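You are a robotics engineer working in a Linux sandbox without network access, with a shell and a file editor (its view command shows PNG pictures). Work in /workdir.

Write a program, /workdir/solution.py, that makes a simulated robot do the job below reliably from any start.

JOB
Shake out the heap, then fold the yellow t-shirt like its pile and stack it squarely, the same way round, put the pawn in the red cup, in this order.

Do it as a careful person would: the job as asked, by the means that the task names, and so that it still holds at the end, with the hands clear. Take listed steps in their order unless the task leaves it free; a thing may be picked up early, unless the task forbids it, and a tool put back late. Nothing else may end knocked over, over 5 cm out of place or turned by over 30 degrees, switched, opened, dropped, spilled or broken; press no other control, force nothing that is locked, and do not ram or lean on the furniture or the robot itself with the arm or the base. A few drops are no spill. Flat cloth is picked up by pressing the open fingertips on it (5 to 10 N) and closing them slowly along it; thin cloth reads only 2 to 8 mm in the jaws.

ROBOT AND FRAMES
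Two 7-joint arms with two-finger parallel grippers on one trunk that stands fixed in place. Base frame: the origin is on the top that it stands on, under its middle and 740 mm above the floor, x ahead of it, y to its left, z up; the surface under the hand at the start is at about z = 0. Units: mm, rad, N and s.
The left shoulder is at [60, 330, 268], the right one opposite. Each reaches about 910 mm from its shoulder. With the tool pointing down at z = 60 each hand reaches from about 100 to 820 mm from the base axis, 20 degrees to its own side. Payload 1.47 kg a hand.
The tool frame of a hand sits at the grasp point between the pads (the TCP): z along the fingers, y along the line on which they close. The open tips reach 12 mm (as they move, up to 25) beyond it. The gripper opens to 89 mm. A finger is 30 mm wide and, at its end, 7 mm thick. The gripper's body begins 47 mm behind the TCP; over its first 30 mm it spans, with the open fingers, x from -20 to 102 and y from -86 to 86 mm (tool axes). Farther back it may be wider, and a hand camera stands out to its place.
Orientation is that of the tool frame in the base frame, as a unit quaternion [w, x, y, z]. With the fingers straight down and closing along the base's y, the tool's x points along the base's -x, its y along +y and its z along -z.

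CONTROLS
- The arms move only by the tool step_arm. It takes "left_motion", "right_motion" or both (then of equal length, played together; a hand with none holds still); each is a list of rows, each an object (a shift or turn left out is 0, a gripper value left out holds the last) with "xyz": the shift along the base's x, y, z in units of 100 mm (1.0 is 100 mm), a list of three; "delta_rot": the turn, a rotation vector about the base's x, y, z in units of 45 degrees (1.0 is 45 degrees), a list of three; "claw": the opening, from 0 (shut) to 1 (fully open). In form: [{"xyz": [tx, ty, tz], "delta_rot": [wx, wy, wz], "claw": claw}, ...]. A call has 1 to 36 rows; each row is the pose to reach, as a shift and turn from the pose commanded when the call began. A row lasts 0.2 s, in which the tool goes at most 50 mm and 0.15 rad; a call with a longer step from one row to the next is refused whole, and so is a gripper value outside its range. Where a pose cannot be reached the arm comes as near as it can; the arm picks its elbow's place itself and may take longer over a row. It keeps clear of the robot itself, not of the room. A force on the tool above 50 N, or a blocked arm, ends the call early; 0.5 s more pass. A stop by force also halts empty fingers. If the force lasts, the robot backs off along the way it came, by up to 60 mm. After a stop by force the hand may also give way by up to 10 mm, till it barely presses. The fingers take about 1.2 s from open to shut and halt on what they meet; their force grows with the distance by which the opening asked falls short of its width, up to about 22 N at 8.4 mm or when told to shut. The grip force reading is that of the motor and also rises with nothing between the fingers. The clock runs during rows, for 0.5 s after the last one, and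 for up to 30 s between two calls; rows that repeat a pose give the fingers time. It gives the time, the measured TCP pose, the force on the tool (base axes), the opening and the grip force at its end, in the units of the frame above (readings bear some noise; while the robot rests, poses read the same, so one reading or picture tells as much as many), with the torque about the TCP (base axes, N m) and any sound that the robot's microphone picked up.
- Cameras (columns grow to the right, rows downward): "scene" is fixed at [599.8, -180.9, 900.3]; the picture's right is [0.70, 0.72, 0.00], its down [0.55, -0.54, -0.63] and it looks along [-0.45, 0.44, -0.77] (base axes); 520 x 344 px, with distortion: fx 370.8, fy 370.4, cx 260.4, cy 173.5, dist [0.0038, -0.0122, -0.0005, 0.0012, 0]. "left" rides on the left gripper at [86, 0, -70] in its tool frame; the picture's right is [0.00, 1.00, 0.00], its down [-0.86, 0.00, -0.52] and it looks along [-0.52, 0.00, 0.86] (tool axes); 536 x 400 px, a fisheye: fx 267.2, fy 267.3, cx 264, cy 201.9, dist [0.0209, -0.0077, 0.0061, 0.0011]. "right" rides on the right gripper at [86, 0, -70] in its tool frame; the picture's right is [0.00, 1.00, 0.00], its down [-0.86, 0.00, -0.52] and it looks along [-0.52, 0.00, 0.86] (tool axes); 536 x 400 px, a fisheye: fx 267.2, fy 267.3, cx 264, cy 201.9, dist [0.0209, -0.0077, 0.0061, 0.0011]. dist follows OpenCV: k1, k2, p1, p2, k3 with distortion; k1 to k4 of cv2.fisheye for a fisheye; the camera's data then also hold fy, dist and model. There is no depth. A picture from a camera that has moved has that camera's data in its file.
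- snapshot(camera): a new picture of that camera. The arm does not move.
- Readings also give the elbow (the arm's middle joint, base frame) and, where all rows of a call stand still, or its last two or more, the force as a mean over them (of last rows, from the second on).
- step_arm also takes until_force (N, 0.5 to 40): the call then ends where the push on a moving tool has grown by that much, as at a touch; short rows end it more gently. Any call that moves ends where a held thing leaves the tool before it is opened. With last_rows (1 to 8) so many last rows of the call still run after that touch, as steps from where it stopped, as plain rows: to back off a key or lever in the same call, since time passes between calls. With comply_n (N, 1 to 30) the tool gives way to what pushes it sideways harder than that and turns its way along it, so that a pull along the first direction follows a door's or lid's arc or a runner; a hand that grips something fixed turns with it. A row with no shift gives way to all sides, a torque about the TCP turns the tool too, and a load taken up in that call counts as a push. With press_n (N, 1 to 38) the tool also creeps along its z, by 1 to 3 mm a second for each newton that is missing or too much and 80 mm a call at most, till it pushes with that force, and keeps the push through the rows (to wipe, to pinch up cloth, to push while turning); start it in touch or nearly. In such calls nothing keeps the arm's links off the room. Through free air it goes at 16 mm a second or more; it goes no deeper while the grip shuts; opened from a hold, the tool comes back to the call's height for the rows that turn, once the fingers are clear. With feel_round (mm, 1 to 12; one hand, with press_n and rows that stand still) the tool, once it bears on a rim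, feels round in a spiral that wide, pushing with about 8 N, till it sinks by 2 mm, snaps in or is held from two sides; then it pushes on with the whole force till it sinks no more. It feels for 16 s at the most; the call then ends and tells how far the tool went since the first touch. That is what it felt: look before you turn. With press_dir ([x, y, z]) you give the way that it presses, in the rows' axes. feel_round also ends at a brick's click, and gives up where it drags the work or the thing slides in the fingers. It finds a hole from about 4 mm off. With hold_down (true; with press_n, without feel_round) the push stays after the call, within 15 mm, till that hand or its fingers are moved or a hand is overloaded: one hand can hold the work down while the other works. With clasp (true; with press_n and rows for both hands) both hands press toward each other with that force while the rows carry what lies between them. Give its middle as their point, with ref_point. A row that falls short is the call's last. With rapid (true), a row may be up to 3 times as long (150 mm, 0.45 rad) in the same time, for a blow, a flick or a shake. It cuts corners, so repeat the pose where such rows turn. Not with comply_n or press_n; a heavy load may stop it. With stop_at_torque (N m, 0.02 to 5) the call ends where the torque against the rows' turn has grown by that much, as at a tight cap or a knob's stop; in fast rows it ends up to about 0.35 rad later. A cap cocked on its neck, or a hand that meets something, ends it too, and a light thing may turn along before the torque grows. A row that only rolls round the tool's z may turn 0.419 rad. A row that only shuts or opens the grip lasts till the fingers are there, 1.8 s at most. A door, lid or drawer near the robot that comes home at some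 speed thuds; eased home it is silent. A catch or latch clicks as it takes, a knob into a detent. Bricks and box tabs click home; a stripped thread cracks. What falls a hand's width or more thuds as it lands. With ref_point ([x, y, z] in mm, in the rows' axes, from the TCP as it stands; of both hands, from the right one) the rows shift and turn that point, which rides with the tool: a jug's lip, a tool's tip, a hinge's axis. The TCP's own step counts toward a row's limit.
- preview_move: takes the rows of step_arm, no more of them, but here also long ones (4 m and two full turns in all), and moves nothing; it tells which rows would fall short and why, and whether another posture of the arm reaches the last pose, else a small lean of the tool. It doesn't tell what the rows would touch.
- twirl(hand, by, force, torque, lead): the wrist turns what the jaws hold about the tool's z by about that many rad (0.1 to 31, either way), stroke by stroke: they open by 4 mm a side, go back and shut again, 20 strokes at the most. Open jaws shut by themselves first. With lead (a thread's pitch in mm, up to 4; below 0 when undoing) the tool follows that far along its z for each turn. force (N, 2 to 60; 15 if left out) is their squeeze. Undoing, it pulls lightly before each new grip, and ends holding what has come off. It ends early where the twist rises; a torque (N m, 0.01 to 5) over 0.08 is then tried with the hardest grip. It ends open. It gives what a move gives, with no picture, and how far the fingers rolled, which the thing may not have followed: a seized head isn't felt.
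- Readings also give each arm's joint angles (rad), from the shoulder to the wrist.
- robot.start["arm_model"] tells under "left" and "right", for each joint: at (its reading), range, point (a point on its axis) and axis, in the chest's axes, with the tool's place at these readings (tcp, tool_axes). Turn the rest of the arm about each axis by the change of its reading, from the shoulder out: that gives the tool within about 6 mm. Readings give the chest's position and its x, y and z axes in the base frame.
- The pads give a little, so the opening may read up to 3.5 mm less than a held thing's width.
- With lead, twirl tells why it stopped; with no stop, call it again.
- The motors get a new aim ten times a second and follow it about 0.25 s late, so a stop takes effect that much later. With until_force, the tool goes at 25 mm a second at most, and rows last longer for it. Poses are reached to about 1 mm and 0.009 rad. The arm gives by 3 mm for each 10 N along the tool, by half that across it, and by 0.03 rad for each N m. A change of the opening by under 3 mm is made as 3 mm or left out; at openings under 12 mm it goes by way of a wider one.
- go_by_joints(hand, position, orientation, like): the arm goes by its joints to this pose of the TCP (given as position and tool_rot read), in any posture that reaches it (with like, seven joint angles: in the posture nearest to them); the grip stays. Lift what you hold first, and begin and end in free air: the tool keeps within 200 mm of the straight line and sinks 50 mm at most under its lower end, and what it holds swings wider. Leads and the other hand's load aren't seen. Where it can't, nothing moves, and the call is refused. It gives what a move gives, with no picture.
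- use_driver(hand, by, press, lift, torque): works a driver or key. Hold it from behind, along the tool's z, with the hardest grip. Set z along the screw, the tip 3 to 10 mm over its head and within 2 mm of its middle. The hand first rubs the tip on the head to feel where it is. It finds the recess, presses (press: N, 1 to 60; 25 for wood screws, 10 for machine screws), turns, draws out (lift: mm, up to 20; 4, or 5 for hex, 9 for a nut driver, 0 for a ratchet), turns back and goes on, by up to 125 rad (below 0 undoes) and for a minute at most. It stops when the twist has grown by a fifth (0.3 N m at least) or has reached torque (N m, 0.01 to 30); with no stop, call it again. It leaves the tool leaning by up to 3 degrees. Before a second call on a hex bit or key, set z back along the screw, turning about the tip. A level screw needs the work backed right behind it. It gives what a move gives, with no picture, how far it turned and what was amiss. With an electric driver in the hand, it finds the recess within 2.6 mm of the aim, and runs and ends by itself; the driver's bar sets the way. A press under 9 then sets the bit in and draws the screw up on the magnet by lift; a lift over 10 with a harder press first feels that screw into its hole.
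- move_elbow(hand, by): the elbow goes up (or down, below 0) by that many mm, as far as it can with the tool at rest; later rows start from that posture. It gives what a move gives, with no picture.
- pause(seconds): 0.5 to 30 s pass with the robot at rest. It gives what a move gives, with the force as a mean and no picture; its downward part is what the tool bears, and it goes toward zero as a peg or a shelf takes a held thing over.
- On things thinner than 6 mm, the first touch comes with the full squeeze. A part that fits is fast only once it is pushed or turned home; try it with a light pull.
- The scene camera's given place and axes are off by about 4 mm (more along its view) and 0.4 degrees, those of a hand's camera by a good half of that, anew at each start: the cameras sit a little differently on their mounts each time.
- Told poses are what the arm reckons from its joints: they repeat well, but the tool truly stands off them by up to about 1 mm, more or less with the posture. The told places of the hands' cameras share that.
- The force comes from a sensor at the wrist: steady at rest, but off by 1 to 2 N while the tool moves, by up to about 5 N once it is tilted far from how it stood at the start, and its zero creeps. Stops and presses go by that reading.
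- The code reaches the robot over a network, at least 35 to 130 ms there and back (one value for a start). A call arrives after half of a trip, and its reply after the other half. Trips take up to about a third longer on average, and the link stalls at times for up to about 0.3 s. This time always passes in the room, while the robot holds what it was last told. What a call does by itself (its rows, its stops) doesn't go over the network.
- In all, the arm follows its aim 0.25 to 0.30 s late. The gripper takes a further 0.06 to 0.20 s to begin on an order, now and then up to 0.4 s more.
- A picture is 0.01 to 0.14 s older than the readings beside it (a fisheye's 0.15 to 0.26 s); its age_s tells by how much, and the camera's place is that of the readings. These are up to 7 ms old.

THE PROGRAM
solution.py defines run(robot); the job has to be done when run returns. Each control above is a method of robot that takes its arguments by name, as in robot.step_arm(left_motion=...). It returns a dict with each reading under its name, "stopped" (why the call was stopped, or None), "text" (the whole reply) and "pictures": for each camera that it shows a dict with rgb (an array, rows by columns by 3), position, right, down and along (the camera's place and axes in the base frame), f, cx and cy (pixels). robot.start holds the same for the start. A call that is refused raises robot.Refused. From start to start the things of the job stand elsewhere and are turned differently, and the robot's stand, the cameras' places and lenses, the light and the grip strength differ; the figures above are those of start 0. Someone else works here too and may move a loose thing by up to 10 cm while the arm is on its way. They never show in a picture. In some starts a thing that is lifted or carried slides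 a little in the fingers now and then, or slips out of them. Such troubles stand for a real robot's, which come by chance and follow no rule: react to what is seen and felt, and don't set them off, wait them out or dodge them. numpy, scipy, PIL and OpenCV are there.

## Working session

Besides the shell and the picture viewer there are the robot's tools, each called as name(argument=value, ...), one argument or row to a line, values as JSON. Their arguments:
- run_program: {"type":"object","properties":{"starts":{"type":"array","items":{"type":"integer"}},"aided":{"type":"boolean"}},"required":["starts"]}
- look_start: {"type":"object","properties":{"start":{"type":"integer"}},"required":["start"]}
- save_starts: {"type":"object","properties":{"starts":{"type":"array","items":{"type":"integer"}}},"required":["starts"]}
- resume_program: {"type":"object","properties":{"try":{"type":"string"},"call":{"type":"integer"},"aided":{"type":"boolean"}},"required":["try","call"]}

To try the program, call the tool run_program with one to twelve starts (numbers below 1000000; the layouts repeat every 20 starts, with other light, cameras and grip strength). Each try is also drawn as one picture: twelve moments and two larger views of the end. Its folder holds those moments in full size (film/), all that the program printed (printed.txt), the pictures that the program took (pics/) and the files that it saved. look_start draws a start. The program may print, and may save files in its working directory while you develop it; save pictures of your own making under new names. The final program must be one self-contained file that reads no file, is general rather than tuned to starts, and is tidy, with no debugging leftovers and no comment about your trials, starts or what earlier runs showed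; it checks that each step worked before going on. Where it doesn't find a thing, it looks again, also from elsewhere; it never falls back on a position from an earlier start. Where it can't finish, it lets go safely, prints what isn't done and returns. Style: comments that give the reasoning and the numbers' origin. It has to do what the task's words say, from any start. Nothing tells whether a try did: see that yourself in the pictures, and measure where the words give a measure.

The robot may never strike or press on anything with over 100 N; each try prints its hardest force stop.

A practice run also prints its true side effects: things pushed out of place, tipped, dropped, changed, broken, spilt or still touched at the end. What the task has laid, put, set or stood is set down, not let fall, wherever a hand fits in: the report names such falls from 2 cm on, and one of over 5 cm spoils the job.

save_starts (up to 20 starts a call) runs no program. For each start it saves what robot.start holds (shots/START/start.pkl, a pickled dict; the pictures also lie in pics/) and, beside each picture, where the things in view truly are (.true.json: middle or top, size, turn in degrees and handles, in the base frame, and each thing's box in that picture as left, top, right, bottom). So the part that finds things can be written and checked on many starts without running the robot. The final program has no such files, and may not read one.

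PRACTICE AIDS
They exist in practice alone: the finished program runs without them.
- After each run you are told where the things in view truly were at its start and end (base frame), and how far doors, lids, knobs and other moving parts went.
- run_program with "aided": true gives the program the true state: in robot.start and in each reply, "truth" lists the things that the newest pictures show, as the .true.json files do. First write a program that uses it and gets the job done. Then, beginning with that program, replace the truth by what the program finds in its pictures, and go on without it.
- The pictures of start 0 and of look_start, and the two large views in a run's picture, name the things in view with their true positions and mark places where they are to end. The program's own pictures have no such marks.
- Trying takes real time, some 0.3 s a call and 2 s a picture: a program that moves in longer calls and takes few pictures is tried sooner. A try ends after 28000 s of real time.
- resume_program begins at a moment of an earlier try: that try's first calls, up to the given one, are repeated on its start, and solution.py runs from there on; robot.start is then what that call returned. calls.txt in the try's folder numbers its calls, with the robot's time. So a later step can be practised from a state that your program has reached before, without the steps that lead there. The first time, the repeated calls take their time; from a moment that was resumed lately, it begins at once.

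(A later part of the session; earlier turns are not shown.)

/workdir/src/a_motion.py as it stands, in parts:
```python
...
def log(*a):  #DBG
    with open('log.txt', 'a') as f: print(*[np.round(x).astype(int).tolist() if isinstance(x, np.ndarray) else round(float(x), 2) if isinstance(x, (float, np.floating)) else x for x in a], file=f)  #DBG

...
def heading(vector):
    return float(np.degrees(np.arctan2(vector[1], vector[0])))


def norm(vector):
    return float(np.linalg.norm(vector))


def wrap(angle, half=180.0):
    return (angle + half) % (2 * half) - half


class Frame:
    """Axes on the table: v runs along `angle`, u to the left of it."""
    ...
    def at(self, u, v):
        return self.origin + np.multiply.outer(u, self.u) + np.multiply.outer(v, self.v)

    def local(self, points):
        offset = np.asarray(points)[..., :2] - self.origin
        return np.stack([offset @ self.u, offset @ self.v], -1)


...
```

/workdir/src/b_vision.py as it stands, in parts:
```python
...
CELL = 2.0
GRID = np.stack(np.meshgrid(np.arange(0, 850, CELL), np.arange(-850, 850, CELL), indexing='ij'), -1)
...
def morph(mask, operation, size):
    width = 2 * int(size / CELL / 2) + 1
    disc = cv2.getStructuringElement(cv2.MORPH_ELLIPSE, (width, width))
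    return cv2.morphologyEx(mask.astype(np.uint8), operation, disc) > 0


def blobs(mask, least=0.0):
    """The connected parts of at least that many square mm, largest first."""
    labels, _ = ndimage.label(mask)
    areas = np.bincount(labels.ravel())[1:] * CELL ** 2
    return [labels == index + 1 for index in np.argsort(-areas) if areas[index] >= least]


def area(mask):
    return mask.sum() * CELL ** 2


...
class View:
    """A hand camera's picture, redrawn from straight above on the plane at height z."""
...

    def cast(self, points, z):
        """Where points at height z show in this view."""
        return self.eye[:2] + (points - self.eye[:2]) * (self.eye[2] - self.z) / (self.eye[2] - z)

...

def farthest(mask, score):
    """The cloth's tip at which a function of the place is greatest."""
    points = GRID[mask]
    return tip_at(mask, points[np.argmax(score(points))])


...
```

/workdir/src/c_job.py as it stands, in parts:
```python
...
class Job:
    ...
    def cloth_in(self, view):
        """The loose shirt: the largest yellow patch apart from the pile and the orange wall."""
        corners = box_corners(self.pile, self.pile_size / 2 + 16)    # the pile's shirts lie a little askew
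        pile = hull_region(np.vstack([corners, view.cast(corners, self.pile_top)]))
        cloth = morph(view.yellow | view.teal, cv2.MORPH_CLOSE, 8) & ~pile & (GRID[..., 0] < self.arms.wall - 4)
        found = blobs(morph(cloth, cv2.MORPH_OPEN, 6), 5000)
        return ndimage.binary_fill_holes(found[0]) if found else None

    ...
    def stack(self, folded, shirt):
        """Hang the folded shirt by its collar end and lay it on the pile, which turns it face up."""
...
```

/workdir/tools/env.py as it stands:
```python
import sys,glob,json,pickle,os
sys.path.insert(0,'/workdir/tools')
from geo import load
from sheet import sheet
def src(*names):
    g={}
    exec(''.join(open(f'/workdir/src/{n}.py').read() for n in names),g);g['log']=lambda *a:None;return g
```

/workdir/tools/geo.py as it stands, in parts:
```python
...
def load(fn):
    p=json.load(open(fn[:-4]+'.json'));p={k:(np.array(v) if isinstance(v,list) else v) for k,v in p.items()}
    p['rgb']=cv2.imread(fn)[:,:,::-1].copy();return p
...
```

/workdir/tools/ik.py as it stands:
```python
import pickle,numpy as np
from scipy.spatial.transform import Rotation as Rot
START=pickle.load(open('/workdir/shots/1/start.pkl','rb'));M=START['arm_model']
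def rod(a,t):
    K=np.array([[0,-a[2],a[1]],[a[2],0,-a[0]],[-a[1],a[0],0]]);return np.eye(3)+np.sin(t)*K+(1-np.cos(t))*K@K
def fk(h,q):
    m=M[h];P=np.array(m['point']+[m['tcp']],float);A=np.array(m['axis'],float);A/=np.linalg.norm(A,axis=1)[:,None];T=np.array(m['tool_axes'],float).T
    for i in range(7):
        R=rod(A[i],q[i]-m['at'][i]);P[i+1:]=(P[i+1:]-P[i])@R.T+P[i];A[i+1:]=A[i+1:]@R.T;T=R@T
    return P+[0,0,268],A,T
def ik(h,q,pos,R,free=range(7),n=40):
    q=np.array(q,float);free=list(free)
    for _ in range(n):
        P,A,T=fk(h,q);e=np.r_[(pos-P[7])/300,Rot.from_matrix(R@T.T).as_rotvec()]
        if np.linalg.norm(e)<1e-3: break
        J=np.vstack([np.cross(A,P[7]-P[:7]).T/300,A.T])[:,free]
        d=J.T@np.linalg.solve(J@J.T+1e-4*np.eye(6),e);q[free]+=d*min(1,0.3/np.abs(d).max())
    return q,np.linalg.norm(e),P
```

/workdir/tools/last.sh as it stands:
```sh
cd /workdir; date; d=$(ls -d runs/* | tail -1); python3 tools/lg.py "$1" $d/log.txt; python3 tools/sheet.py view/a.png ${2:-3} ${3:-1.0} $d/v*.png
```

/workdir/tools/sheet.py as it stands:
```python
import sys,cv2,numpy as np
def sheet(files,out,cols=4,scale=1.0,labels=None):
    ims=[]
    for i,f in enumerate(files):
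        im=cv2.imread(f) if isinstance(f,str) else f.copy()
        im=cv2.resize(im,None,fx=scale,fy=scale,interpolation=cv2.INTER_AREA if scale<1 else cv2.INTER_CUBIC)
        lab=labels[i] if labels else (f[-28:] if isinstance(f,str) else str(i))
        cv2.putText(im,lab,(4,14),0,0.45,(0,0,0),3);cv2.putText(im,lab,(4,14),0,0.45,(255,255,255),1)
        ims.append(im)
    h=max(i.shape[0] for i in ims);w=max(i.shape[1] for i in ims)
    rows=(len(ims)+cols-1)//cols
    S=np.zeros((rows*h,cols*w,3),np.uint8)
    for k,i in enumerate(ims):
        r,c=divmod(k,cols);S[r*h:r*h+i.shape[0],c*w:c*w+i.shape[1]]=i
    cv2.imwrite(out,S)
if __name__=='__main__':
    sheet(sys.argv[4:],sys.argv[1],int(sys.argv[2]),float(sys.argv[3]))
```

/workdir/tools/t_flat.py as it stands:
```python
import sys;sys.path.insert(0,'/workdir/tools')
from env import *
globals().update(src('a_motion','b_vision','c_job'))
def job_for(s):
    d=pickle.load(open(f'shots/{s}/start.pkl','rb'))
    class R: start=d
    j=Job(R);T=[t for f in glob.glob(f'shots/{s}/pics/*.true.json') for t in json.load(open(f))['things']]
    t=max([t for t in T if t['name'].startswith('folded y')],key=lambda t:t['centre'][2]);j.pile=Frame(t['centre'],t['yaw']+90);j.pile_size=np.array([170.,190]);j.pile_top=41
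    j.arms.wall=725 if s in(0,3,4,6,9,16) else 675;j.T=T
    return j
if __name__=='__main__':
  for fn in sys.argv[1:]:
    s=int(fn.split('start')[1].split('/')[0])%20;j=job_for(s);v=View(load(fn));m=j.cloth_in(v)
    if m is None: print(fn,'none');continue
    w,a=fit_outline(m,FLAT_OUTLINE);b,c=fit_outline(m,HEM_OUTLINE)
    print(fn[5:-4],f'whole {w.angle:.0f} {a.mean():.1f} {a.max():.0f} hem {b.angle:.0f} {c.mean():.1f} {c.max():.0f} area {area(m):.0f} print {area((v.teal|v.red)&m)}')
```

```bash
cd /workdir; python3 - <<'E'
import sys,re,glob;sys.path.insert(0,'tools')
from ik import *
np.set_printoptions(suppress=True,linewidth=200)
for k,v in M['left'].items(): print(k, v if k in('range','at') or not isinstance(v,list) else np.round(np.array(v,float),2).tolist())
for f in sorted(glob.glob('runs/0*/log.txt')):
    for l in open(f):
        if 'STOP' in l and 'left hand' in l and ('blocked' in l):
            m=re.search(r'L\[([^\]]*)\].*?q=\[([^\]]*)\]',l)
            if not m: continue
            q=np.array(eval(m[2]));p=np.array(eval(m[1]),float)
            P,A,T=fk('left',q)
            ey=re.search(r'ey=(\d+)',l)
            print(f[5:-8],q[:4],'E',P[3].round(),'ey',ey and ey[1],'axis',A[3].round(2),'fore',A[4].round(2))
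for s in range(20):
    d=pickle.load(open(f'shots/{s}/start.pkl','rb'));print(s,np.round(d['left_position']),np.round(d['left_joint angles'],2),np.round(d['left_elbow']))
E
```

```text
at [0.31538, -0.48555, -0.07645, 2.07642, -0.03386, 1.54985, -2.89219]
range [[-3.05433, 3.05433], [-2.02458, 2.05949], [-3.05433, 3.05433], [-0.05236, 3.15905], [-3.05433, 3.05433], [-1.65806, 3.10669], [-3.05433, 3.05433]]
point [[60.0, 330.0, 0.0], [60.0, 330.0, 0.0], [-70.0, 372.4, 259.2], [-24.7, 361.9, 283.6], [309.5, 279.9, 353.7], [309.5, 279.9, 353.7], [383.0, 261.1, 256.7]]
axis [[0.0, 0.0, -1.0], [0.31, 0.95, 0.0], [0.44, -0.14, -0.88], [0.24, 0.97, -0.04], [-0.97, 0.25, 0.02], [0.25, 0.97, -0.0], [0.0, 0.0, 1.0]]
slides [0.0, 0.0, 0.0, 0.0, 0.0, 0.0, 0.0]
tcp [382.9, 260.8, 106.9]
tool_axes [[-1.0, -0.0, 0.0], [-0.0, 1.0, -0.0], [-0.0, -0.0, -1.0]]
007_start1 [-1.2  0.4  2.1  2.3] E [135. 397. 548.] ey None axis [ 0.76  0.56 -0.34] fore [-0.38  0.8   0.47]
007_start1 [-1.4  0.4  2.2  2.3] E [116. 407. 550.] ey None axis [ 0.71  0.63 -0.31] fore [-0.48  0.76  0.44]
007_start1 [-1.4  0.4  2.3  2.3] E [113. 404. 551.] ey None axis [ 0.77  0.56 -0.29] fore [-0.43  0.8   0.42]
007_start10 [-1.2  0.4  2.1  2.3] E [135. 397. 548.] ey None axis [ 0.76  0.56 -0.34] fore [-0.38  0.8   0.47]
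007_start10 [-1.4  0.4  2.2  2.3] E [116. 407. 550.] ey None axis [ 0.71  0.63 -0.31] fore [-0.48  0.76  0.44]
007_start10 [-1.4  0.4  2.3  2.3] E [113. 404. 551.] ey None axis [ 0.77  0.56 -0.29] fore [-0.43  0.8   0.42]
007_start10 [-1.4  0.4  2.3  2.3] E [113. 404. 551.] ey None axis [ 0.77  0.56 -0.29] fore [-0.43  0.8   0.42]
007_start10 [-1.4  0.4  2.3  2.3] E [113. 404. 551.] ey None axis [ 0.77  0.56 -0.29] fore [-0.43  0.8   0.42]
007_start10 [-1.4  0.4  2.3  2.3] E [113. 404. 551.] ey None axis [ 0.77  0.56 -0.29] fore [-0.43  0.8   0.42]
007_start10 [-1.4  0.4  2.3  2.3] E [113. 404. 551.] ey None axis [ 0.77  0.56 -0.29] fore [-0.43  0.8   0.42]
007_start10 [-1.5  0.3  2.3  2.2] E [103. 380. 558.] ey None axis [ 0.71  0.66 -0.22] fore [-0.55  0.73  0.4 ]
007_start10 [-1.5  0.3  2.1  2.3] E [110. 388. 556.] ey None axis [ 0.56  0.79 -0.26] fore [-0.6   0.6   0.53]
007_start10 [-1.7  0.3  2.3  2.2] E [ 92. 388. 558.] ey None axis [ 0.57  0.79 -0.22] fore [-0.69  0.61  0.4 ]
007_start10 [-1.7  0.3  2.3  2.2] E [ 92. 388. 558.] ey None axis [ 0.57  0.79 -0.22] fore [-0.69  0.61  0.4 ]
007_start13 [-1.2  0.4  2.1  2.3] E [135. 397. 548.] ey None axis [ 0.76  0.56 -0.34] fore [-0.38  0.8   0.47]
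007_start13 [-1.2  0.4  2.1  2.3] E [135. 397. 548.] ey None axis [ 0.76  0.56 -0.34] fore [-0.38  0.8   0.47]
007_start17 [-1.2  0.4  2.1  2.3] E [135. 397. 548.] ey None axis [ 0.76  0.56 -0.34] fore [-0.38  0.8   0.47]
007_start17 [-1.2  0.4  2.1  2.3] E [135. 397. 548.] ey None axis [ 0.76  0.56 -0.34] fore [-0.38  0.8   0.47]
007_start17 [-1.2  0.4  2.1  2.3] E [135. 397. 548.] ey None axis [ 0.76  0.56 -0.34] fore [-0.38  0.8   0.47]
007_start17 [-1.2  0.4  2.2  2.3] E [131. 394. 550.] ey None axis [ 0.82  0.48 -0.31] fore [-0.32  0.84  0.44]
007_start17 [-1.2  0.5  2.2  2.3] E [141. 420. 540.] ey None axis [ 0.81  0.45 -0.39] fore [-0.31  0.88  0.37]
007_start17 [-1.5  0.3  2.2  2. ] E [106. 384. 557.] ey None axis [ 0.64  0.73 -0.24] fore [-0.69  0.68  0.24]
007_start4 [ 2.1  1.1 -1.4  1.7] E [-29.  75. 393.] ey None axis [0.37 0.3  0.88] fore [-0.86  0.46  0.21]
007_start4 [ 2.1  1.1 -1.4  1.7] E [-29.  75. 393.] ey None axis [0.37 0.3  0.88] fore [-0.86  0.46  0.21]
007_start5 [-1.2  0.4  2.1  2.3] E [135. 397. 548.] ey None axis [ 0.76  0.56 -0.34] fore [-0.38  0.8   0.47]
007_start5 [-1.2  0.4  2.1  2.3] E [135. 397. 548.] ey None axis [ 0.76  0.56 -0.34] fore [-0.38  0.8   0.47]
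007_start7 [-1.2  0.4  2.1  2.3] E [135. 397. 548.] ey None axis [ 0.76  0.56 -0.34] fore [-0.38  0.8   0.47]
007_start7 [-1.2  0.4  2.1  2.3] E [135. 397. 548.] ey None axis [ 0.76  0.56 -0.34] fore [-0.38  0.8   0.47]
007_start7 [-1.2  0.4  2.1  2.3] E [135. 397. 548.] ey None axis [ 0.76  0.56 -0.34] fore [-0.38  0.8   0.47]
007_start8 [-1.2  0.4  2.2  2.3] E [131. 394. 550.] ey None axis [ 0.82  0.48 -0.31] fore [-0.32  0.84  0.44]
007_start8 [-1.4  0.4  2.3  2.3] E [113. 404. 551.] ey None axis [ 0.77  0.56 -0.29] fore [-0.43  0.8   0.42]
007_start8 [-1.4  0.4  2.3  2.3] E [113. 404. 551.] ey None axis [ 0.77  0.56 -0.29] fore [-0.43  0.8   0.42]
008_start10 [0.5 1.1 0.1 0.5] E [307. 189. 354.] ey None axis [ 0.52  0.85 -0.09] fore [-0.85  0.52  0.03]
008_start10 [ 0.5 -0.6  0.2  2.9] E [-53. 380. 539.] ey None axis [0.61 0.78 0.11] fore [-0.63  0.4   0.67]
008_start13 [ 0.8 -0.6  0.2  2.5] E [-33. 411. 539.] ey None axis [0.82 0.57 0.11] fore [-0.57  0.75  0.33]
008_start13 [ 0.7 -0.6  0.3  2.4] E [-45. 398. 538.] ey None axis [0.8  0.57 0.17] fore [-0.6   0.76  0.24]
018_start1 [ 0.2 -0.7 -0.   2.2] E [-86. 360. 526.] ey None axis [ 0.2   0.98 -0.  ] fore [-0.98  0.2  -0.07]
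018_start10 [ 0.2 -0.7 -0.   2.2] E [-86. 360. 526.] ey None axis [ 0.2   0.98 -0.  ] fore [-0.98  0.2  -0.07]
018_start18 [ 0.9 -0.4 -0.2  2.1] E [ 27. 389. 558.] ey 388 axis [ 0.65  0.75 -0.08] fore [-0.74  0.66  0.14]
018_start18 [ 0.6 -0.4 -0.1  2.1] E [  9. 372. 558.] ey 371 axis [ 0.49  0.87 -0.04] fore [-0.86  0.49  0.13]
018_start19 [ 0.4 -0.5  0.   2.2] E [-27. 367. 550.] ey 369 axis [ 0.39  0.92 -0.  ] fore [-0.91  0.39  0.13]
018_start2 [ 1.1 -0.4 -0.3  2.2] E [ 43. 398. 557.] ey 396 axis [ 0.73  0.68 -0.12] fore [-0.64  0.73  0.24]
018_start2 [ 0.7 -0.3 -0.2  2.2] E [ 38. 362. 563.] ey 370 axis [ 0.49  0.87 -0.06] fore [-0.82  0.48  0.33]
018_start3 [ 0.4 -1.  -0.1  2.4] E [-139.  420.  470.] ey 415 axis [ 0.34  0.94 -0.08] fore [-0.93  0.32 -0.17]
018_start4 [ 0.6 -0.8 -0.1  2.5] E [-80. 432. 510.] ey 432 axis [ 0.5   0.86 -0.07] fore [-0.85  0.51  0.13]
018_start5 [ 1.4 -0.4 -0.5  2.1] E [ 73. 405. 556.] ey 403 axis [ 0.79  0.58 -0.19] fore [-0.56  0.81  0.17]
018_start9 [ 0.5 -1.  -0.1  2.4] E [-129.  439.  470.] ey 428 axis [ 0.43  0.9  -0.08] fore [-0.9   0.41 -0.17]
0 [ 66. 624. 341.] [-1.44 -0.63 -0.08  2.27 -0.04  1.5   1.64] [ 40. 201. 536.]
1 [383. 261. 375.] [ 0.32 -0.48 -0.08  2.08 -0.03  1.55 -2.89] [-25. 362. 552.]
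2 [415. 204. 311.] [ 0.45 -0.35 -0.09  2.15 -0.03  1.34 -2.77] [ 16. 356. 561.]
3 [416. 448. 376.] [-0.65 -0.35  0.26  1.96  0.09  1.53  2.73] [ 26. 287. 561.]
4 [433. 314. 278.] [ 0.74 -0.44 -0.59  2.24 -0.25  1.28 -2.87] [ 17. 408. 552.]
5 [407. 222. 279.] [ 0.41 -0.39 -0.09  2.28 -0.04  1.25 -2.81] [  4. 359. 559.]
6 [ 66. 624. 311.] [-1.5  -0.64 -0.04  2.37 -0.02  1.41  1.61] [ 49. 197. 534.]
7 [415. 206. 297.] [ 0.44 -0.35 -0.08  2.19 -0.03  1.3  -2.78] [ 16. 356. 561.]
8 [392. 246. 339.] [ 0.34 -0.46 -0.07  2.16 -0.03  1.44 -2.86] [-17. 361. 554.]
9 [442. 419. 358.] [-1.04 -0.38  0.65  1.96  0.23  1.49  2.7 ] [ 53. 254. 556.]
10 [389. 251. 368.] [ 0.34 -0.46 -0.08  2.08 -0.04  1.52 -2.87] [-18. 362. 553.]
11 [399. 234. 310.] [ 0.41 -0.44 -0.11  2.22 -0.05  1.35 -2.82] [ -7. 365. 556.]
12 [406. 222. 327.] [ 0.44 -0.4  -0.11  2.14 -0.04  1.39 -2.8 ] [  3. 363. 558.]
13 [352. 170. 352.] [ 0.42 -0.49  0.06  2.14  0.03  1.48 -2.67] [-24. 364. 552.]
14 [388. 252. 344.] [ 0.36 -0.48 -0.1   2.16 -0.04  1.46 -2.86] [-21. 366. 552.]
15 [419. 197. 280.] [ 0.44 -0.32 -0.07  2.22 -0.02  1.25 -2.76] [ 23. 352. 563.]
16 [ 67. 624. 376.] [-1.43 -0.61 -0.08  2.16 -0.04  1.59  1.64] [ 39. 208. 539.]
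17 [393. 244. 279.] [ 0.36 -0.46 -0.09  2.33 -0.04  1.27 -2.85] [-16. 363. 554.]
18 [346. 182. 371.] [ 0.43 -0.51  0.03  2.11  0.02  1.54 -2.68] [-30. 370. 549.]
19 [441. 139. 272.] [ 0.7  -0.17 -0.22  2.09 -0.04  1.22 -2.65] [ 68. 339. 565.]
```

```bash
cd /workdir; for s in 3 9; do awk '/^fold_in/{p=1} p' runs/018_start$s/log.txt | grep -vE 'snap|swing|rise' | sed -E 's/ r=[0-9]+//; s/ q=\[[^]]*\]//g; s/, /,/g; s/\[\(array.*//' | cut -c1-150 | head -$((s==3?58:32)); done
```

```text
fold_in 1 60 edge 142.96
[185] t=340.4 pinch R[387,-43,4,-1,0,0] F[0,0,1] o=30.1  
[186] t=342.1 pinch R[387,-57,3,-1,1,0] F[-1,0,6] o=2.9  
[187] t=344.7 fold_in R[383,-138,12,-1,0,0] F[0,0,1] o=2.9  
[188] t=347.2 release R[382,-155,72,-1,0,0] F[0,0,1] o=29.4  
fold_in 1 265 edge 170.62
[193] t=355.0 pinch R[592,-19,4,-1,0,0] F[-1,0,1] o=29.4  
[194] t=356.6 pinch R[592,-33,3,-1,0,0] F[-1,1,6] o=3.2  
[195] t=360.3 fold_in R[588,-182,11,-1,0,0] F[0,0,1] o=3.2  
[196] t=363.4 release R[587,-200,70,-1,0,0] F[-1,0,1] o=30.1  
fold_in -1 60 edge 143.53
[201] t=369.9 pinch R[380,-315,4,-1,0,0] F[-1,0,1] o=30.1  
[202] t=371.6 pinch R[383,-301,2,-1,1,0] F[-1,-1,6] o=2.6  
[203] t=374.3 fold_in R[381,-219,12,-1,0,0] F[0,0,1] o=2.6  
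[204] t=376.7 release R[381,-202,72,-1,0,0] F[-1,0,1] o=30.4  
fold_in -1 265 edge 161.43
[209] t=383.1 pinch R[586,-336,5,-1,0,0] F[-1,0,4] o=29.4  
[210] t=385.3 pinch R[588,-321,4,-1,0,0] F[-1,0,7] o=4.5  
[211] t=389.0 fold_in R[587,-197,12,-1,0,0] F[0,0,2] o=3.8  
[212] t=391.2 release R[587,-179,72,-1,0,0] F[-1,0,0] o=30.4  
strip [191,387] half 87.09 [84,87,87,96,100,102,105,107,107,105,104,101,101,97,94,92] [90,90,89,91,91,88,84,77,75,73,68,66,61,59,57,52]
tighten 1 190 107.15 22.06
[217] t=398.1 pinch R[515,-94,8,-1,0,0] F[-1,0,1] o=24.0  
[218] t=400.1 pinch R[516,-107,5,-1,0,0] F[-1,0,4] o=1.3  
[219] t=402.3 release R[515,-111,64,-1,0,0] F[0,0,1] o=30.4  
strip [181,384] half 87.09 [80,81,81,86,88,90,91,89,89,90,92,95,95,93,91,90] [90,90,91,91,91,90,86,81,79,77,72,68,65,63,59,54]
[225] t=411.5 pinch R[329,-253,10,-86,-1,12] F[0,0,1] o=30.1 L[324,-125,11,-85,1,-12] F[0,0,0] o=29.4  
[226] t=413.2 pinch R[344,-251,5,-86,-1,12] F[-2,0,6] o=3.8 L[340,-127,6,-86,1,-12] F[-1,1,5] o=2.9  
[227] t=417.4 fold_up L[662,-101,19,-85,13,-11] F[0,-1,1] o=3.2 R[672,-225,19,-86,11,13] F[-1,0,1] o=3.8  
[228] t=419.1 release L[674,-99,83,-85,13,-11] F[0,0,0] o=30.1 R[683,-225,85,-86,11,13] F[-1,0,0] o=30.1  
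packet [602,-167] 7.28 [190,193] 0.89
[234] t=430.1 spin R[593,-168,15,97,0,0] F[-1,0,1] o=69.4  
[235] t=431.6 spin R[594,-168,3,97,0,0] F[-2,0,6] o=70.4  
[236] t=437.8 spin R[589,-174,-10,-52,1,0] F[-2,0,9] o=90.9  
pile [405,106] 9.9 [166,189] 34.45 kite [405,105] 10.68 
packet [586,-181] 45.0 [187,190] 0.9
[245] t=449.1 pinch R[578,-281,13,-45,11,11] F[-1,0,1] o=51.8  
[246] t=450.4 pinch R[579,-280,6,-45,11,11] F[-3,0,5] o=52.5  
[247] t=452.4 pinch R[595,-264,7,-45,25,25] F[-1,0,3] o=6.7  
[248] t=453.9 scoop R[594,-265,12,-45,-5,26] F[-1,0,1] o=6.4  
[250] t=457.5 pinch L[484,-192,12,-45,11,11] F[0,0,0] o=51.5  
[251] t=458.7 pinch L[485,-192,6,-45,10,10] F[-2,1,5] o=51.8  
[252] t=460.8 pinch L[503,-177,7,-45,25,24] F[-1,0,7] o=6.7  
[253] t=462.0 scoop L[503,-175,11,-45,15,7] F[1,0,4] o=6.4  
[254] t=463.7 scoop L[519,-153,67,-45,15,-1] F[0,0,0] o=6.1 R[612,-248,70,-45,-1,16] F[-1,0,0] o=6.4  
left behind left 0.0 1.0 1.0
left behind right 0.0 1.0 1.0
[257] t=466.4 stack L[527,-143,269,-45,9,-8] F[-1,-1,0] o=6.1 R[624,-239,269,-45,-9,8] F[-2,0,0] o=6.4  
[259] t=472.6 stack L[465,186,53,-80,-34,-18] F[0,0,2] o=5.8 R[488,50,52,-80,-38,6] F[-1,0,1] o=6.1  
[260] t=474.2 release L[494,191,72,-80,-34,-18] F[0,0,0] o=29.4 R[511,53,70,-80,-37,5] F[-1,0,0] o=30.1   NOTE right hand out of reach,approached as f
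placed [-97,-91] [90,111] 
fold_in 1 60 edge 138.61
[262] t=473.6 pinch R[380,-53,4,2,0,0] F[0,0,-1] o=29.4  
[263] t=475.3 pinch R[381,-66,3,2,0,0] F[0,1,5] o=2.5  
[264] t=477.9 fold_in R[380,-138,12,2,0,0] F[0,0,0] o=2.5  
[265] t=480.4 release R[381,-157,71,2,0,0] F[0,0,-1] o=30.4  
fold_in 1 265 edge 182.9
[270] t=487.4 pinch R[583,-3,5,2,0,0] F[0,0,0] o=30.4  
[271] t=489.1 pinch R[584,-16,3,2,1,0] F[0,1,5] o=2.8  
[272] t=492.8 fold_in R[588,-189,11,2,0,0] F[0,0,0] o=2.8  
[273] t=495.2 release R[588,-207,70,2,0,0] F[0,0,-1] o=29.4  
fold_in -1 60 edge 143.85
[278] t=502.0 pinch R[388,-321,5,1,0,0] F[0,0,0] o=30.1  
[279] t=503.6 pinch R[389,-307,3,1,0,0] F[1,-2,6] o=2.8  
[280] t=506.3 fold_in R[382,-228,11,1,0,0] F[0,0,0] o=2.8  
[281] t=508.7 release R[382,-210,71,1,0,0] F[0,0,-1] o=29.4  
fold_in -1 265 edge 161.31
[286] t=515.3 pinch R[593,-333,5,2,0,0] F[0,0,0] o=30.1  
[287] t=516.9 pinch R[593,-320,3,2,0,0] F[0,-1,6] o=3.1  
[288] t=520.6 fold_in R[587,-189,11,2,0,0] F[0,-1,2] o=3.1  
[289] t=523.1 release R[586,-171,71,2,0,0] F[1,0,0] o=30.1  
strip [185,386] half 88.09 [87,89,92,93,97,99,100,102,101,100,100,99,99,96,94,91] [87,87,85,84,83,83,82,77,73,68,62,57,53,48,41,42]
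tighten 1 170 101.51 15.43
[294] t=529.9 pinch R[491,-99,9,2,0,0] F[0,0,0] o=23.9  
[295] t=531.9 pinch R[493,-111,5,2,0,0] F[0,1,4] o=2.8  
[296] t=533.6 tighten R[492,-143,10,2,0,0] F[0,0,0] o=2.5  
[297] t=535.5 release R[493,-147,71,2,0,0] F[1,0,0] o=29.4  
strip [176,384] half 88.09 [82,81,79,76,75,75,72,69,76,84,89,93,94,94,94,93] [87,87,86,86,85,86,86,83,79,74,70,63,59,52,45,41]
[303] t=546.0 pinch R[330,-256,10,-85,-1,12] F[0,0,0] o=30.1 L[334,-128,12,-85,1,-12] F[0,0,0] o=30.1  
[304] t=547.7 pinch R[346,-254,6,-85,-1,12] F[0,0,4] o=3.7 L[349,-129,5,-86,1,-12] F[0,1,4] o=2.8  
[305] t=551.5 fold_up L[631,-106,16,-85,1,-12] F[0,0,0] o=2.8 R[641,-230,18,-85,-1,12] F[0,0,0] o=3.7  
[306] t=553.8 release L[643,-105,76,-85,1,-12] F[0,0,-1] o=29.4 R[652,-229,78,-85,-1,12] F[0,-1,0] o=29.4  
packet [599,-169] 10.71 [172,207] 0.84
```

```bash
cd /workdir; python3 - <<'E'
s=open('src/b_vision.py').read()
s=s.replace('''def farthest(mask, score):''','''def straight_edges(mask, length, slack):
    """Straight stretches of the outline that run from one corner to the next, the clearest first.

    Each is a frame at its middle, with v pointing into the cloth, and its length and flaws in mm.
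    """
    contours, _ = cv2.findContours(mask.astype(np.uint8), cv2.RETR_EXTERNAL, cv2.CHAIN_APPROX_NONE)
    ring = max(contours, key=len)[:, 0, ::-1] * CELL + GRID[0, 0]
    ring = ndimage.gaussian_filter1d(ring, 1.0, axis=0, mode='wrap')
    run = np.r_[0, np.cumsum(np.linalg.norm(np.roll(ring, -1, 0) - ring, axis=1))]
    ring = np.stack([np.interp(np.arange(0, run[-1], 2.0), run[:-1], axis) for axis in ring.T], 1)
    back, ahead = np.roll(ring, 10, 0) - ring, np.roll(ring, -10, 0) - ring      # 20 mm each way
    turn = wrap(np.degrees(np.arctan2(*ahead.T[::-1]) - np.arctan2(*-back.T[::-1])))
    hand = np.sign(turn.sum())      # which way round the outline runs
    turn *= hand
    corners = np.flatnonzero((turn > 35) & (turn == ndimage.maximum_filter1d(turn, 15, mode='wrap')))
    found = []
    for first in corners:
        for last in corners:
            span = norm(ring[last] - ring[first])
            if abs(span - length) < slack:
                frame = Frame((ring[first] + ring[last]) / 2, wrap(heading(ring[last] - ring[first]) + 90 * hand))
                bow = frame.local(np.roll(ring, -first, 0)[:(last - first) % len(ring)])[:, 1]
                bluntness = np.maximum(0, 80 - turn[[first, last]]).sum() / 10
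                found.append((frame, span, 2 * bow.std() + bluntness + 0.15 * abs(span - length)))
    return sorted(found, key=lambda edge: edge[2])


def farthest(mask, score):''')
open('src/b_vision.py','w').write(s)
s=open('src/c_job.py').read()
s=s.replace('''        """The loose shirt: the largest yellow patch apart from the pile and the orange wall."""''','''        """The loose shirt: the largest patch of its yellow apart from the pile."""''')
s=s.replace('''        found = blobs(morph(cloth, cv2.MORPH_OPEN, 6), 5000)
        return''','''        found = [patch for patch in blobs(morph(cloth, cv2.MORPH_OPEN, 6), 5000) if view.is_cloth(patch)]
        return''')
open('src/c_job.py','w').write(s)
s=open('src/b_vision.py').read()
s=s.replace('''    def cast(self, points, z):''','''    def is_cloth(self, patch):
        """Taken as a whole, the shirts have (g - b) / r near 0.48; wood and orange paint stay under 0.33."""
        r, g, b = np.median(self.rgb[patch], 0)
        return g - b > 0.39 * r

    def cast(self, points, z):''')
open('src/b_vision.py','w').write(s)
E
cat > tools/t_edges.py <<'E'
import sys;sys.path.insert(0,'/workdir/tools')
from t_flat import *
mode=sys.argv[1]
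for fn in sys.argv[2:]:
    s=int(fn.split('start')[1].split('/')[0])%20;j=job_for(s);p=load(fn);v=View(p);m=j.cloth_in(v);t=p.get('truth')
    if m is None or not t: continue
    C=np.array(t['own_corners'])[:,:2]
    if mode=='cuff':
        if area(m)>30000: continue
        print(fn[9:-4],[(np.round(f.origin-GRID[m].mean(0)).astype(int).tolist(),round(l),round(c,1),int(np.argmin(np.linalg.norm(C-f.origin,axis=1)))) for f,l,c in straight_edges(m,80,25)[:3]])
    else:
        out=[]
        for f,l,c in straight_edges(m,280,30)[:2]:
            ends=f.at(np.array([l/2,-l/2]),0*np.zeros(2));err=min(np.linalg.norm(ends-C[:2],axis=1).max(),np.linalg.norm(ends[::-1]-C[:2],axis=1).max())
            out.append(f'{"HEM" if err<45 else "no "} a{f.angle:.0f} l{l:.0f} c{c:.1f}')
        if area(m)>30000: print(fn[9:-11],f'd{np.linalg.norm(C[0]-C[1]):.0f}',*out,sep='|')
E
python3 tools/t_edges.py cuff $(for d in runs/018_*; do ls $d/v*{spread,heap}.png 2>/dev/null | sort | head -2; done); python3 tools/t_edges.py hem runs/018_start{1,2,3,4,5,9,10,18,19}/v*spread.png | paste - - 
```

```text
start0/v012_spread [([65, -73], 80, np.float64(8.5), 3), ([-45, 78], 76, np.float64(12.5), 2), ([94, -12], 68, np.float64(14.3), 0)]
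start1/v009_spread [([64, -70], 78, np.float64(7.5), 3), ([-44, 83], 71, np.float64(9.7), 2), ([-60, -52], 85, np.float64(12.3), 3)]
start1/v011_heap [([65, -71], 77, np.float64(7.0), 3), ([-75, -48], 56, np.float64(8.8), 3), ([-45, 81], 72, np.float64(9.4), 2)]
start10/v009_spread [([65, -73], 77, np.float64(8.6), 3), ([-43, 80], 74, np.float64(10.3), 2), ([93, -11], 72, np.float64(14.5), 0)]
start10/v011_heap [([65, -72], 76, np.float64(7.0), 3), ([-74, -48], 60, np.float64(7.2), 2), ([-45, 82], 71, np.float64(10.3), 2)]
start16/v012_spread [([-64, 72], 74, np.float64(6.9), 3), ([64, 51], 77, np.float64(7.3), 3), ([-92, 7], 78, np.float64(10.2), 0)]
start18/v009_spread [([73, 52], 62, np.float64(6.9), 3), ([-60, 76], 77, np.float64(7.0), 3), ([-89, 10], 81, np.float64(12.1), 0)]
start18/v011_heap [([-63, 71], 77, np.float64(6.8), 3), ([43, -82], 68, np.float64(10.3), 2), ([-91, 8], 73, np.float64(12.7), 0)]
start19/v009_spread [([-63, 71], 74, np.float64(7.0), 3), ([64, 49], 77, np.float64(7.7), 3), ([-91, 7], 77, np.float64(10.5), 0)]
start19/v011_heap [([-62, 70], 77, np.float64(7.1), 3), ([43, -80], 70, np.float64(9.7), 2), ([-91, 8], 73, np.float64(12.4), 0)]
start2/v009_spread [([-63, 76], 76, np.float64(6.7), 3), ([76, 50], 57, np.float64(8.5), 3), ([-90, 9], 82, np.float64(12.0), 0)]
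start2/v011_heap [([-64, 72], 76, np.float64(6.4), 3), ([75, 46], 55, np.float64(9.8), 3), ([43, -82], 71, np.float64(10.1), 2)]
start3/v008_spread [([63, -71], 80, np.float64(7.7), 3), ([-43, 82], 72, np.float64(10.1), 2), ([-60, -52], 82, np.float64(13.0), 3)]
start3/v010_heap [([64, -70], 79, np.float64(7.0), 3), ([-75, -47], 55, np.float64(8.8), 3), ([-44, 82], 71, np.float64(9.8), 2)]
start4/v007_spread [([-64, 75], 76, np.float64(7.1), 3), ([74, 50], 59, np.float64(8.1), 3), ([45, -81], 72, np.float64(12.2), 2)]
start4/v009_heap [([-63, 73], 77, np.float64(6.9), 3), ([76, 47], 55, np.float64(8.9), 3), ([45, -82], 71, np.float64(9.0), 2)]
start5/v009_spread [([64, -69], 79, np.float64(7.7), 3), ([-43, 82], 70, np.float64(11.0), 2), ([-58, -52], 84, np.float64(11.5), 3)]
start5/v011_heap [([63, -71], 75, np.float64(7.0), 3), ([-73, -46], 55, np.float64(9.4), 2), ([-42, 81], 70, np.float64(9.8), 2)]
start6/v012_spread [([-64, 71], 76, np.float64(6.6), 3), ([66, 49], 75, np.float64(8.3), 3), ([44, -83], 71, np.float64(10.9), 2)]
start9/v010_spread [([-63, 72], 74, np.float64(7.6), 3), ([72, 49], 59, np.float64(8.6), 3), ([-90, 7], 79, np.float64(11.2), 0)]
start9/v012_heap [([-64, 70], 77, np.float64(6.8), 3), ([72, 47], 59, np.float64(7.7), 3), ([44, -81], 67, np.float64(10.2), 2)]
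start1/v058|d17|no  a-53 l256 c10.6|no  a127 l256 c201.8	start1/v077|d17|no  a36 l300 c25.9|no  a44 l307 c45.7
start1/v105|d39|no  a-56 l269 c21.2|no  a124 l269 c209.2	start1/v130|d61|no  a62 l276 c20.0|no  a-69 l258 c26.2
start1/v152|d48|no  a-174 l267 c31.0|no  a86 l291 c36.6	start2/v038|d222
start2/v063|d185|no  a72 l273 c26.4|no  a-66 l275 c37.3	start2/v086|d274|HEM a1 l274 c5.1|no  a-73 l274 c40.2
start2/v096|d274|HEM a-1 l280 c5.1|no  a-83 l269 c25.1	start3/v036|d186|no  a62 l292 c25.8|no  a21 l294 c27.9
start3/v060|d279|HEM a2 l275 c4.6|no  a-70 l276 c41.0	start3/v070|d282|HEM a1 l282 c9.4|no  a-80 l259 c27.7
start3/v097|d252|HEM a59 l260 c12.4|no  a-6 l268 c38.7	start3/v118|d150|no  a7 l294 c32.9|no  a-56 l252 c63.2
start3/v143|d240|no  a-49 l261 c18.6|no  a-14 l286 c19.0	start3/v173|d281|HEM a4 l274 c2.6|no  a163 l291 c13.7
start3/v183|d277|HEM a0 l276 c4.8|no  a-80 l263 c28.8	start4/v038|d273|HEM a6 l275 c7.4|no  a-161 l293 c18.5
start4/v048|d281|HEM a1 l284 c6.5|no  a-81 l265 c24.6	start4/v058|d282|HEM a0 l283 c5.5|no  a-81 l272 c23.0
start4/v085|d236|no  a-20 l291 c21.6|no  a65 l297 c42.0	start4/v108|d274|HEM a2 l280 c4.0|no  a175 l255 c26.2
start5/v038|d143|no  a24 l290 c57.4|no  a-156 l290 c75.8	start5/v067|d250|no  a22 l290 c24.2|no  a62 l288 c25.2
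start5/v090|d266|HEM a2 l271 c9.0|no  a-73 l273 c40.9	start5/v100|d271|HEM a1 l273 c5.3|no  a-83 l258 c25.2
start9/v041|d269|HEM a1 l273 c11.7|no  a-165 l287 c19.1	start9/v043|d269|HEM a1 l269 c10.5|no  a-165 l288 c19.6
start9/v053|d278|HEM a-1 l278 c7.3|no  a-80 l265 c28.8	start9/v081|d248|HEM a56 l258 c8.5|no  a-5 l258 c43.9
start9/v100|d230|no  a-83 l260 c12.1|no  a-0 l298 c41.7	start9/v124|d199|no  a-42 l253 c20.4|no  a-37 l309 c22.6
start9/v153|d216|no  a-22 l294 c20.4|no  a158 l294 c138.1	start9/v172|d189|no  a175 l270 c17.5|no  a179 l308 c24.2
start9/v195|d182|no  a43 l289 c14.7|no  a-43 l292 c22.8	start9/v225|d188|no  a-16 l288 c20.6|no  a-60 l273 c27.0
start9/v250|d270|HEM a13 l274 c6.4|no  a-172 l255 c25.0	start9/v260|d263|HEM a-0 l268 c11.0|no  a81 l260 c32.7
start10/v038|d21|no  a-24 l300 c51.4|no  a156 l300 c128.8	start10/v059|d31|no  a-176 l252 c21.8|no  a88 l270 c25.7
start10/v079|d262|HEM a-5 l273 c14.3|no  a-81 l257 c34.4	start10/v089|d260|HEM a-0 l269 c10.1|no  a-79 l261 c25.7
start10/v091|d260|HEM a-0 l270 c9.6|no  a-79 l267 c24.6	start10/v118|d258|HEM a49 l259 c16.0|no  a-19 l309 c23.2
start10/v137|d236|HEM a84 l264 c4.0|no  a-87 l279 c29.8	start10/v166|d203|no  a-17 l303 c19.0|no  a-45 l282 c83.9
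start18/v040|d250|no  a-162 l281 c18.6|no  a164 l282 c19.5	start18/v068|d274|HEM a-1 l275 c7.8|no  a-165 l285 c19.1
start18/v078|d284|HEM a-1 l284 c7.5|no  a147 l256 c52.8	start18/v103|d250|HEM a45 l267 c7.2|no  a-21 l263 c22.3
start19/v039|d277|HEM a1 l273 c7.2|no  a-73 l278 c36.7	start19/v049|d285|HEM a0 l278 c7.4|no  a-165 l276 c17.9
start19/v076|d246|HEM a57 l262 c6.5|no  a-17 l294 c30.8	start19/v097|d201|HEM a78 l254 c18.1|no  a-9 l275 c23.1
start19/v125|d182|no  a-39 l266 c12.8|no  a38 l275 c46.1	start19/v165|d219|no  a-19 l280 c22.1|no  a-4 l282 c60.2
start19/v185|d254|HEM a-9 l254 c8.5|HEM a-17 l277 c25.2	start19/v208|d253|HEM a32 l264 c8.3|no  a-36 l253 c48.1
start19/v237|d249|HEM a62 l256 c10.7|no  a-5 l275 c38.5	start19/v258|d212|no  a-75 l261 c14.0|no  a5 l266 c43.4
start19/v283|d250|no  a-18 l278 c22.1|no  a-1 l276 c53.5	start19/v310|d265|HEM a-4 l259 c6.4|no  a-82 l258 c33.3
start19/v334|d269|no  a-22 l287 c21.5|no  a-5 l276 c53.9	
```

```bash
cd /workdir; python3 - <<'E'
import sys;sys.path.insert(0,'tools')
from env import *
import cv2,numpy as np
C=[]
for f in glob.glob('shots/*/pics/*.true.json'):
    for t in json.load(open(f))['things']:
        if t['name'] in('pawn','red cup'):
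            b=t.get('box') or t.get('box_px') or [v for k,v in t.items() if 'box' in k][0]
            C.append((t['name'],(b[2]-b[0])*(b[3]-b[1]),f,b,t))
C.sort(key=lambda c:-c[1]);ims=[]
for n,k in(('pawn',6),('red cup',3)):
  for c in [c for c in C if c[0]==n][:k]:
    im=cv2.imread(c[2].replace('.true.json','.png'));b=c[3];x,y=int((b[0]+b[2])/2),int((b[1]+b[3])/2);h=25 if n=='pawn' else 55
    im=cv2.copyMakeBorder(im,h,h,h,h,0)[y:y+2*h,x:x+2*h];ims.append(cv2.resize(im,(240,240),interpolation=cv2.INTER_CUBIC))
  print(c[4])
sheet(ims,'view/a.png',5)
E
```

```text
Traceback (most recent call last):
  File "<stdin>", line 8, in <module>
IndexError: list index out of range
```

View /workdir/view/a.png

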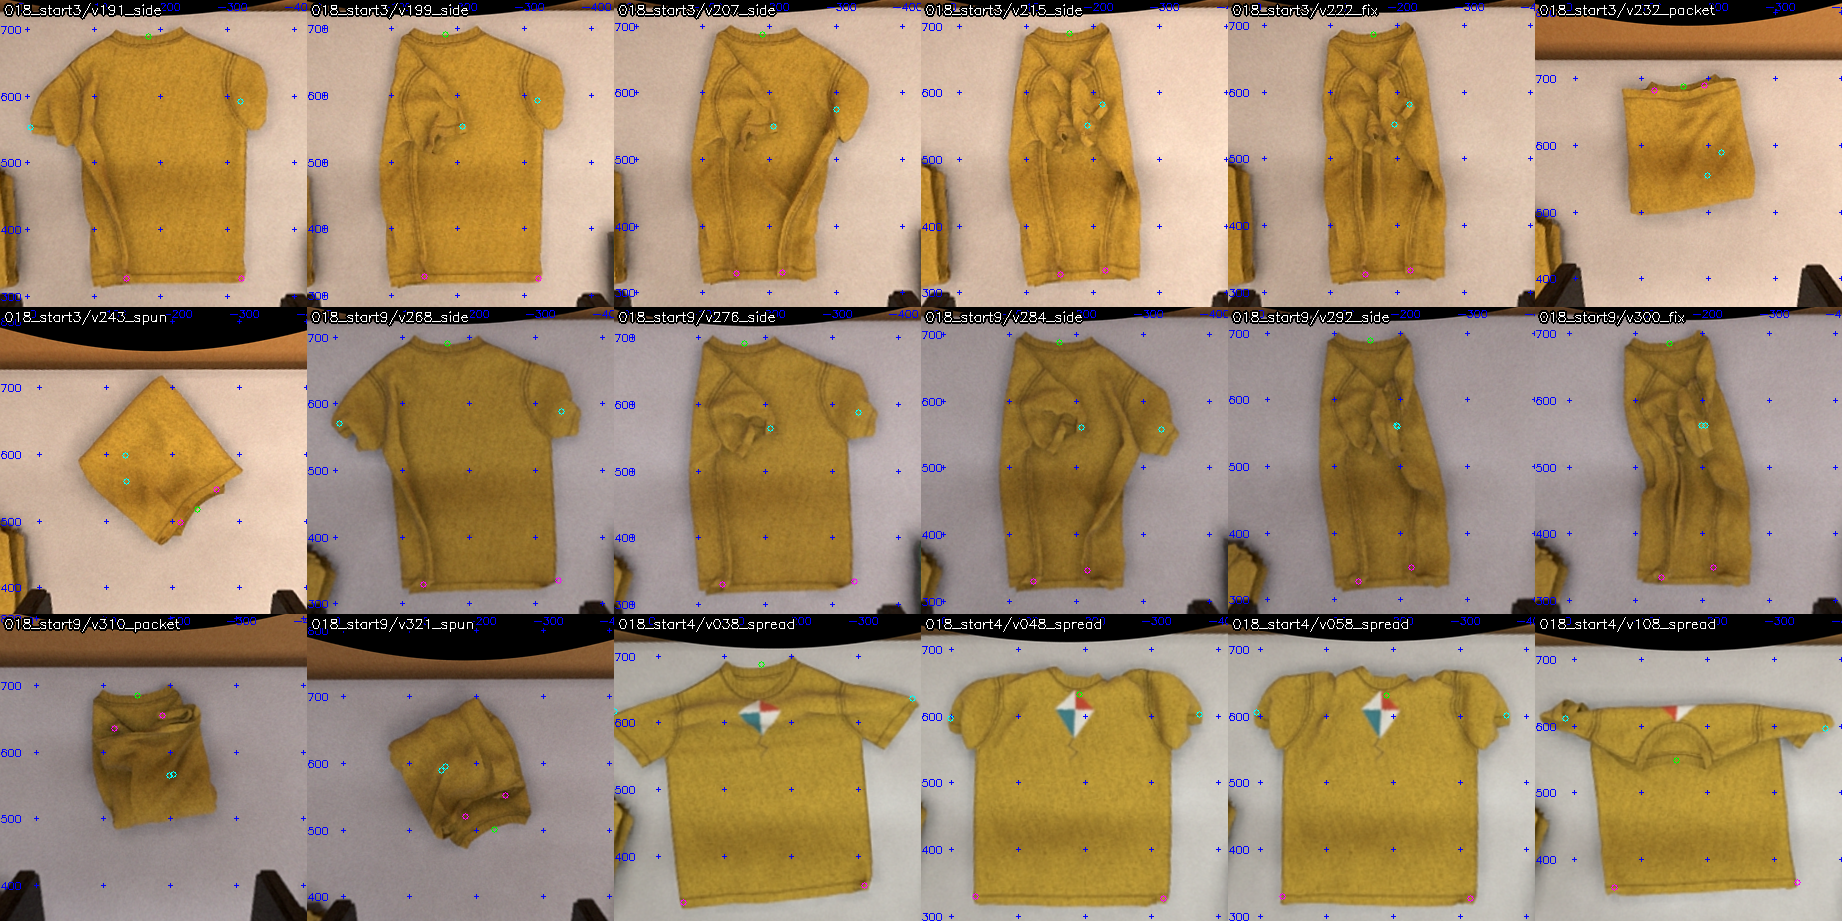

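```bash
cd /workdir; grep -hE '^pawn' runs/018_start{0,6,16}/log.txt; ls runs/018_start{0,6,16}/*pawn*.png; python3 tools/sheet.py view/a.png 3 1.0 $(ls runs/018_start{0,6,16}/*_pawn.png); python3 -c "
import json,glob
f=sorted(glob.glob('runs/018_start6/*_pawn.json'))[0]
print([t for t in json.load(open(f))['all'] if t['name'] in ('pawn','red cup')])"
```

```text
pawns [219, 612] cups [(array([344.64215423, 628.56755361]), np.float64(44.99164849864949))]
pawn [220, 609]
pawns [179, 610] cups [(array([455.00103976, 556.98499163]), np.float64(45.170310513961596))]
pawn [181, 604]
pawns [176, 604] cups [(array([344.26506347, 575.60208608]), np.float64(44.323669209519394))]
pawn [172, 604]
runs/018_start0/v042_pawnwide.png
runs/018_start0/v044_pawn.png
runs/018_start16/v033_pawnwide.png
runs/018_start16/v035_pawn.png
runs/018_start6/v155_pawnwide.png
runs/018_start6/v157_pawn.png
[{'name': 'pawn', 'centre': [183.0, 604.0, 23.0], 'size': [24.0, 24.0, 46.0], 'yaw': -109.0, 'tilt': 0, 'foot_top_z': [0.0, 46.0]}, {'name': 'red cup', 'centre': [457.0, 555.0, 29.0], 'size': [92.0, 90.0, 58.0], 'yaw': -122.0, 'tilt': 0, 'foot_top_z': [0.0, 58.0]}]
```

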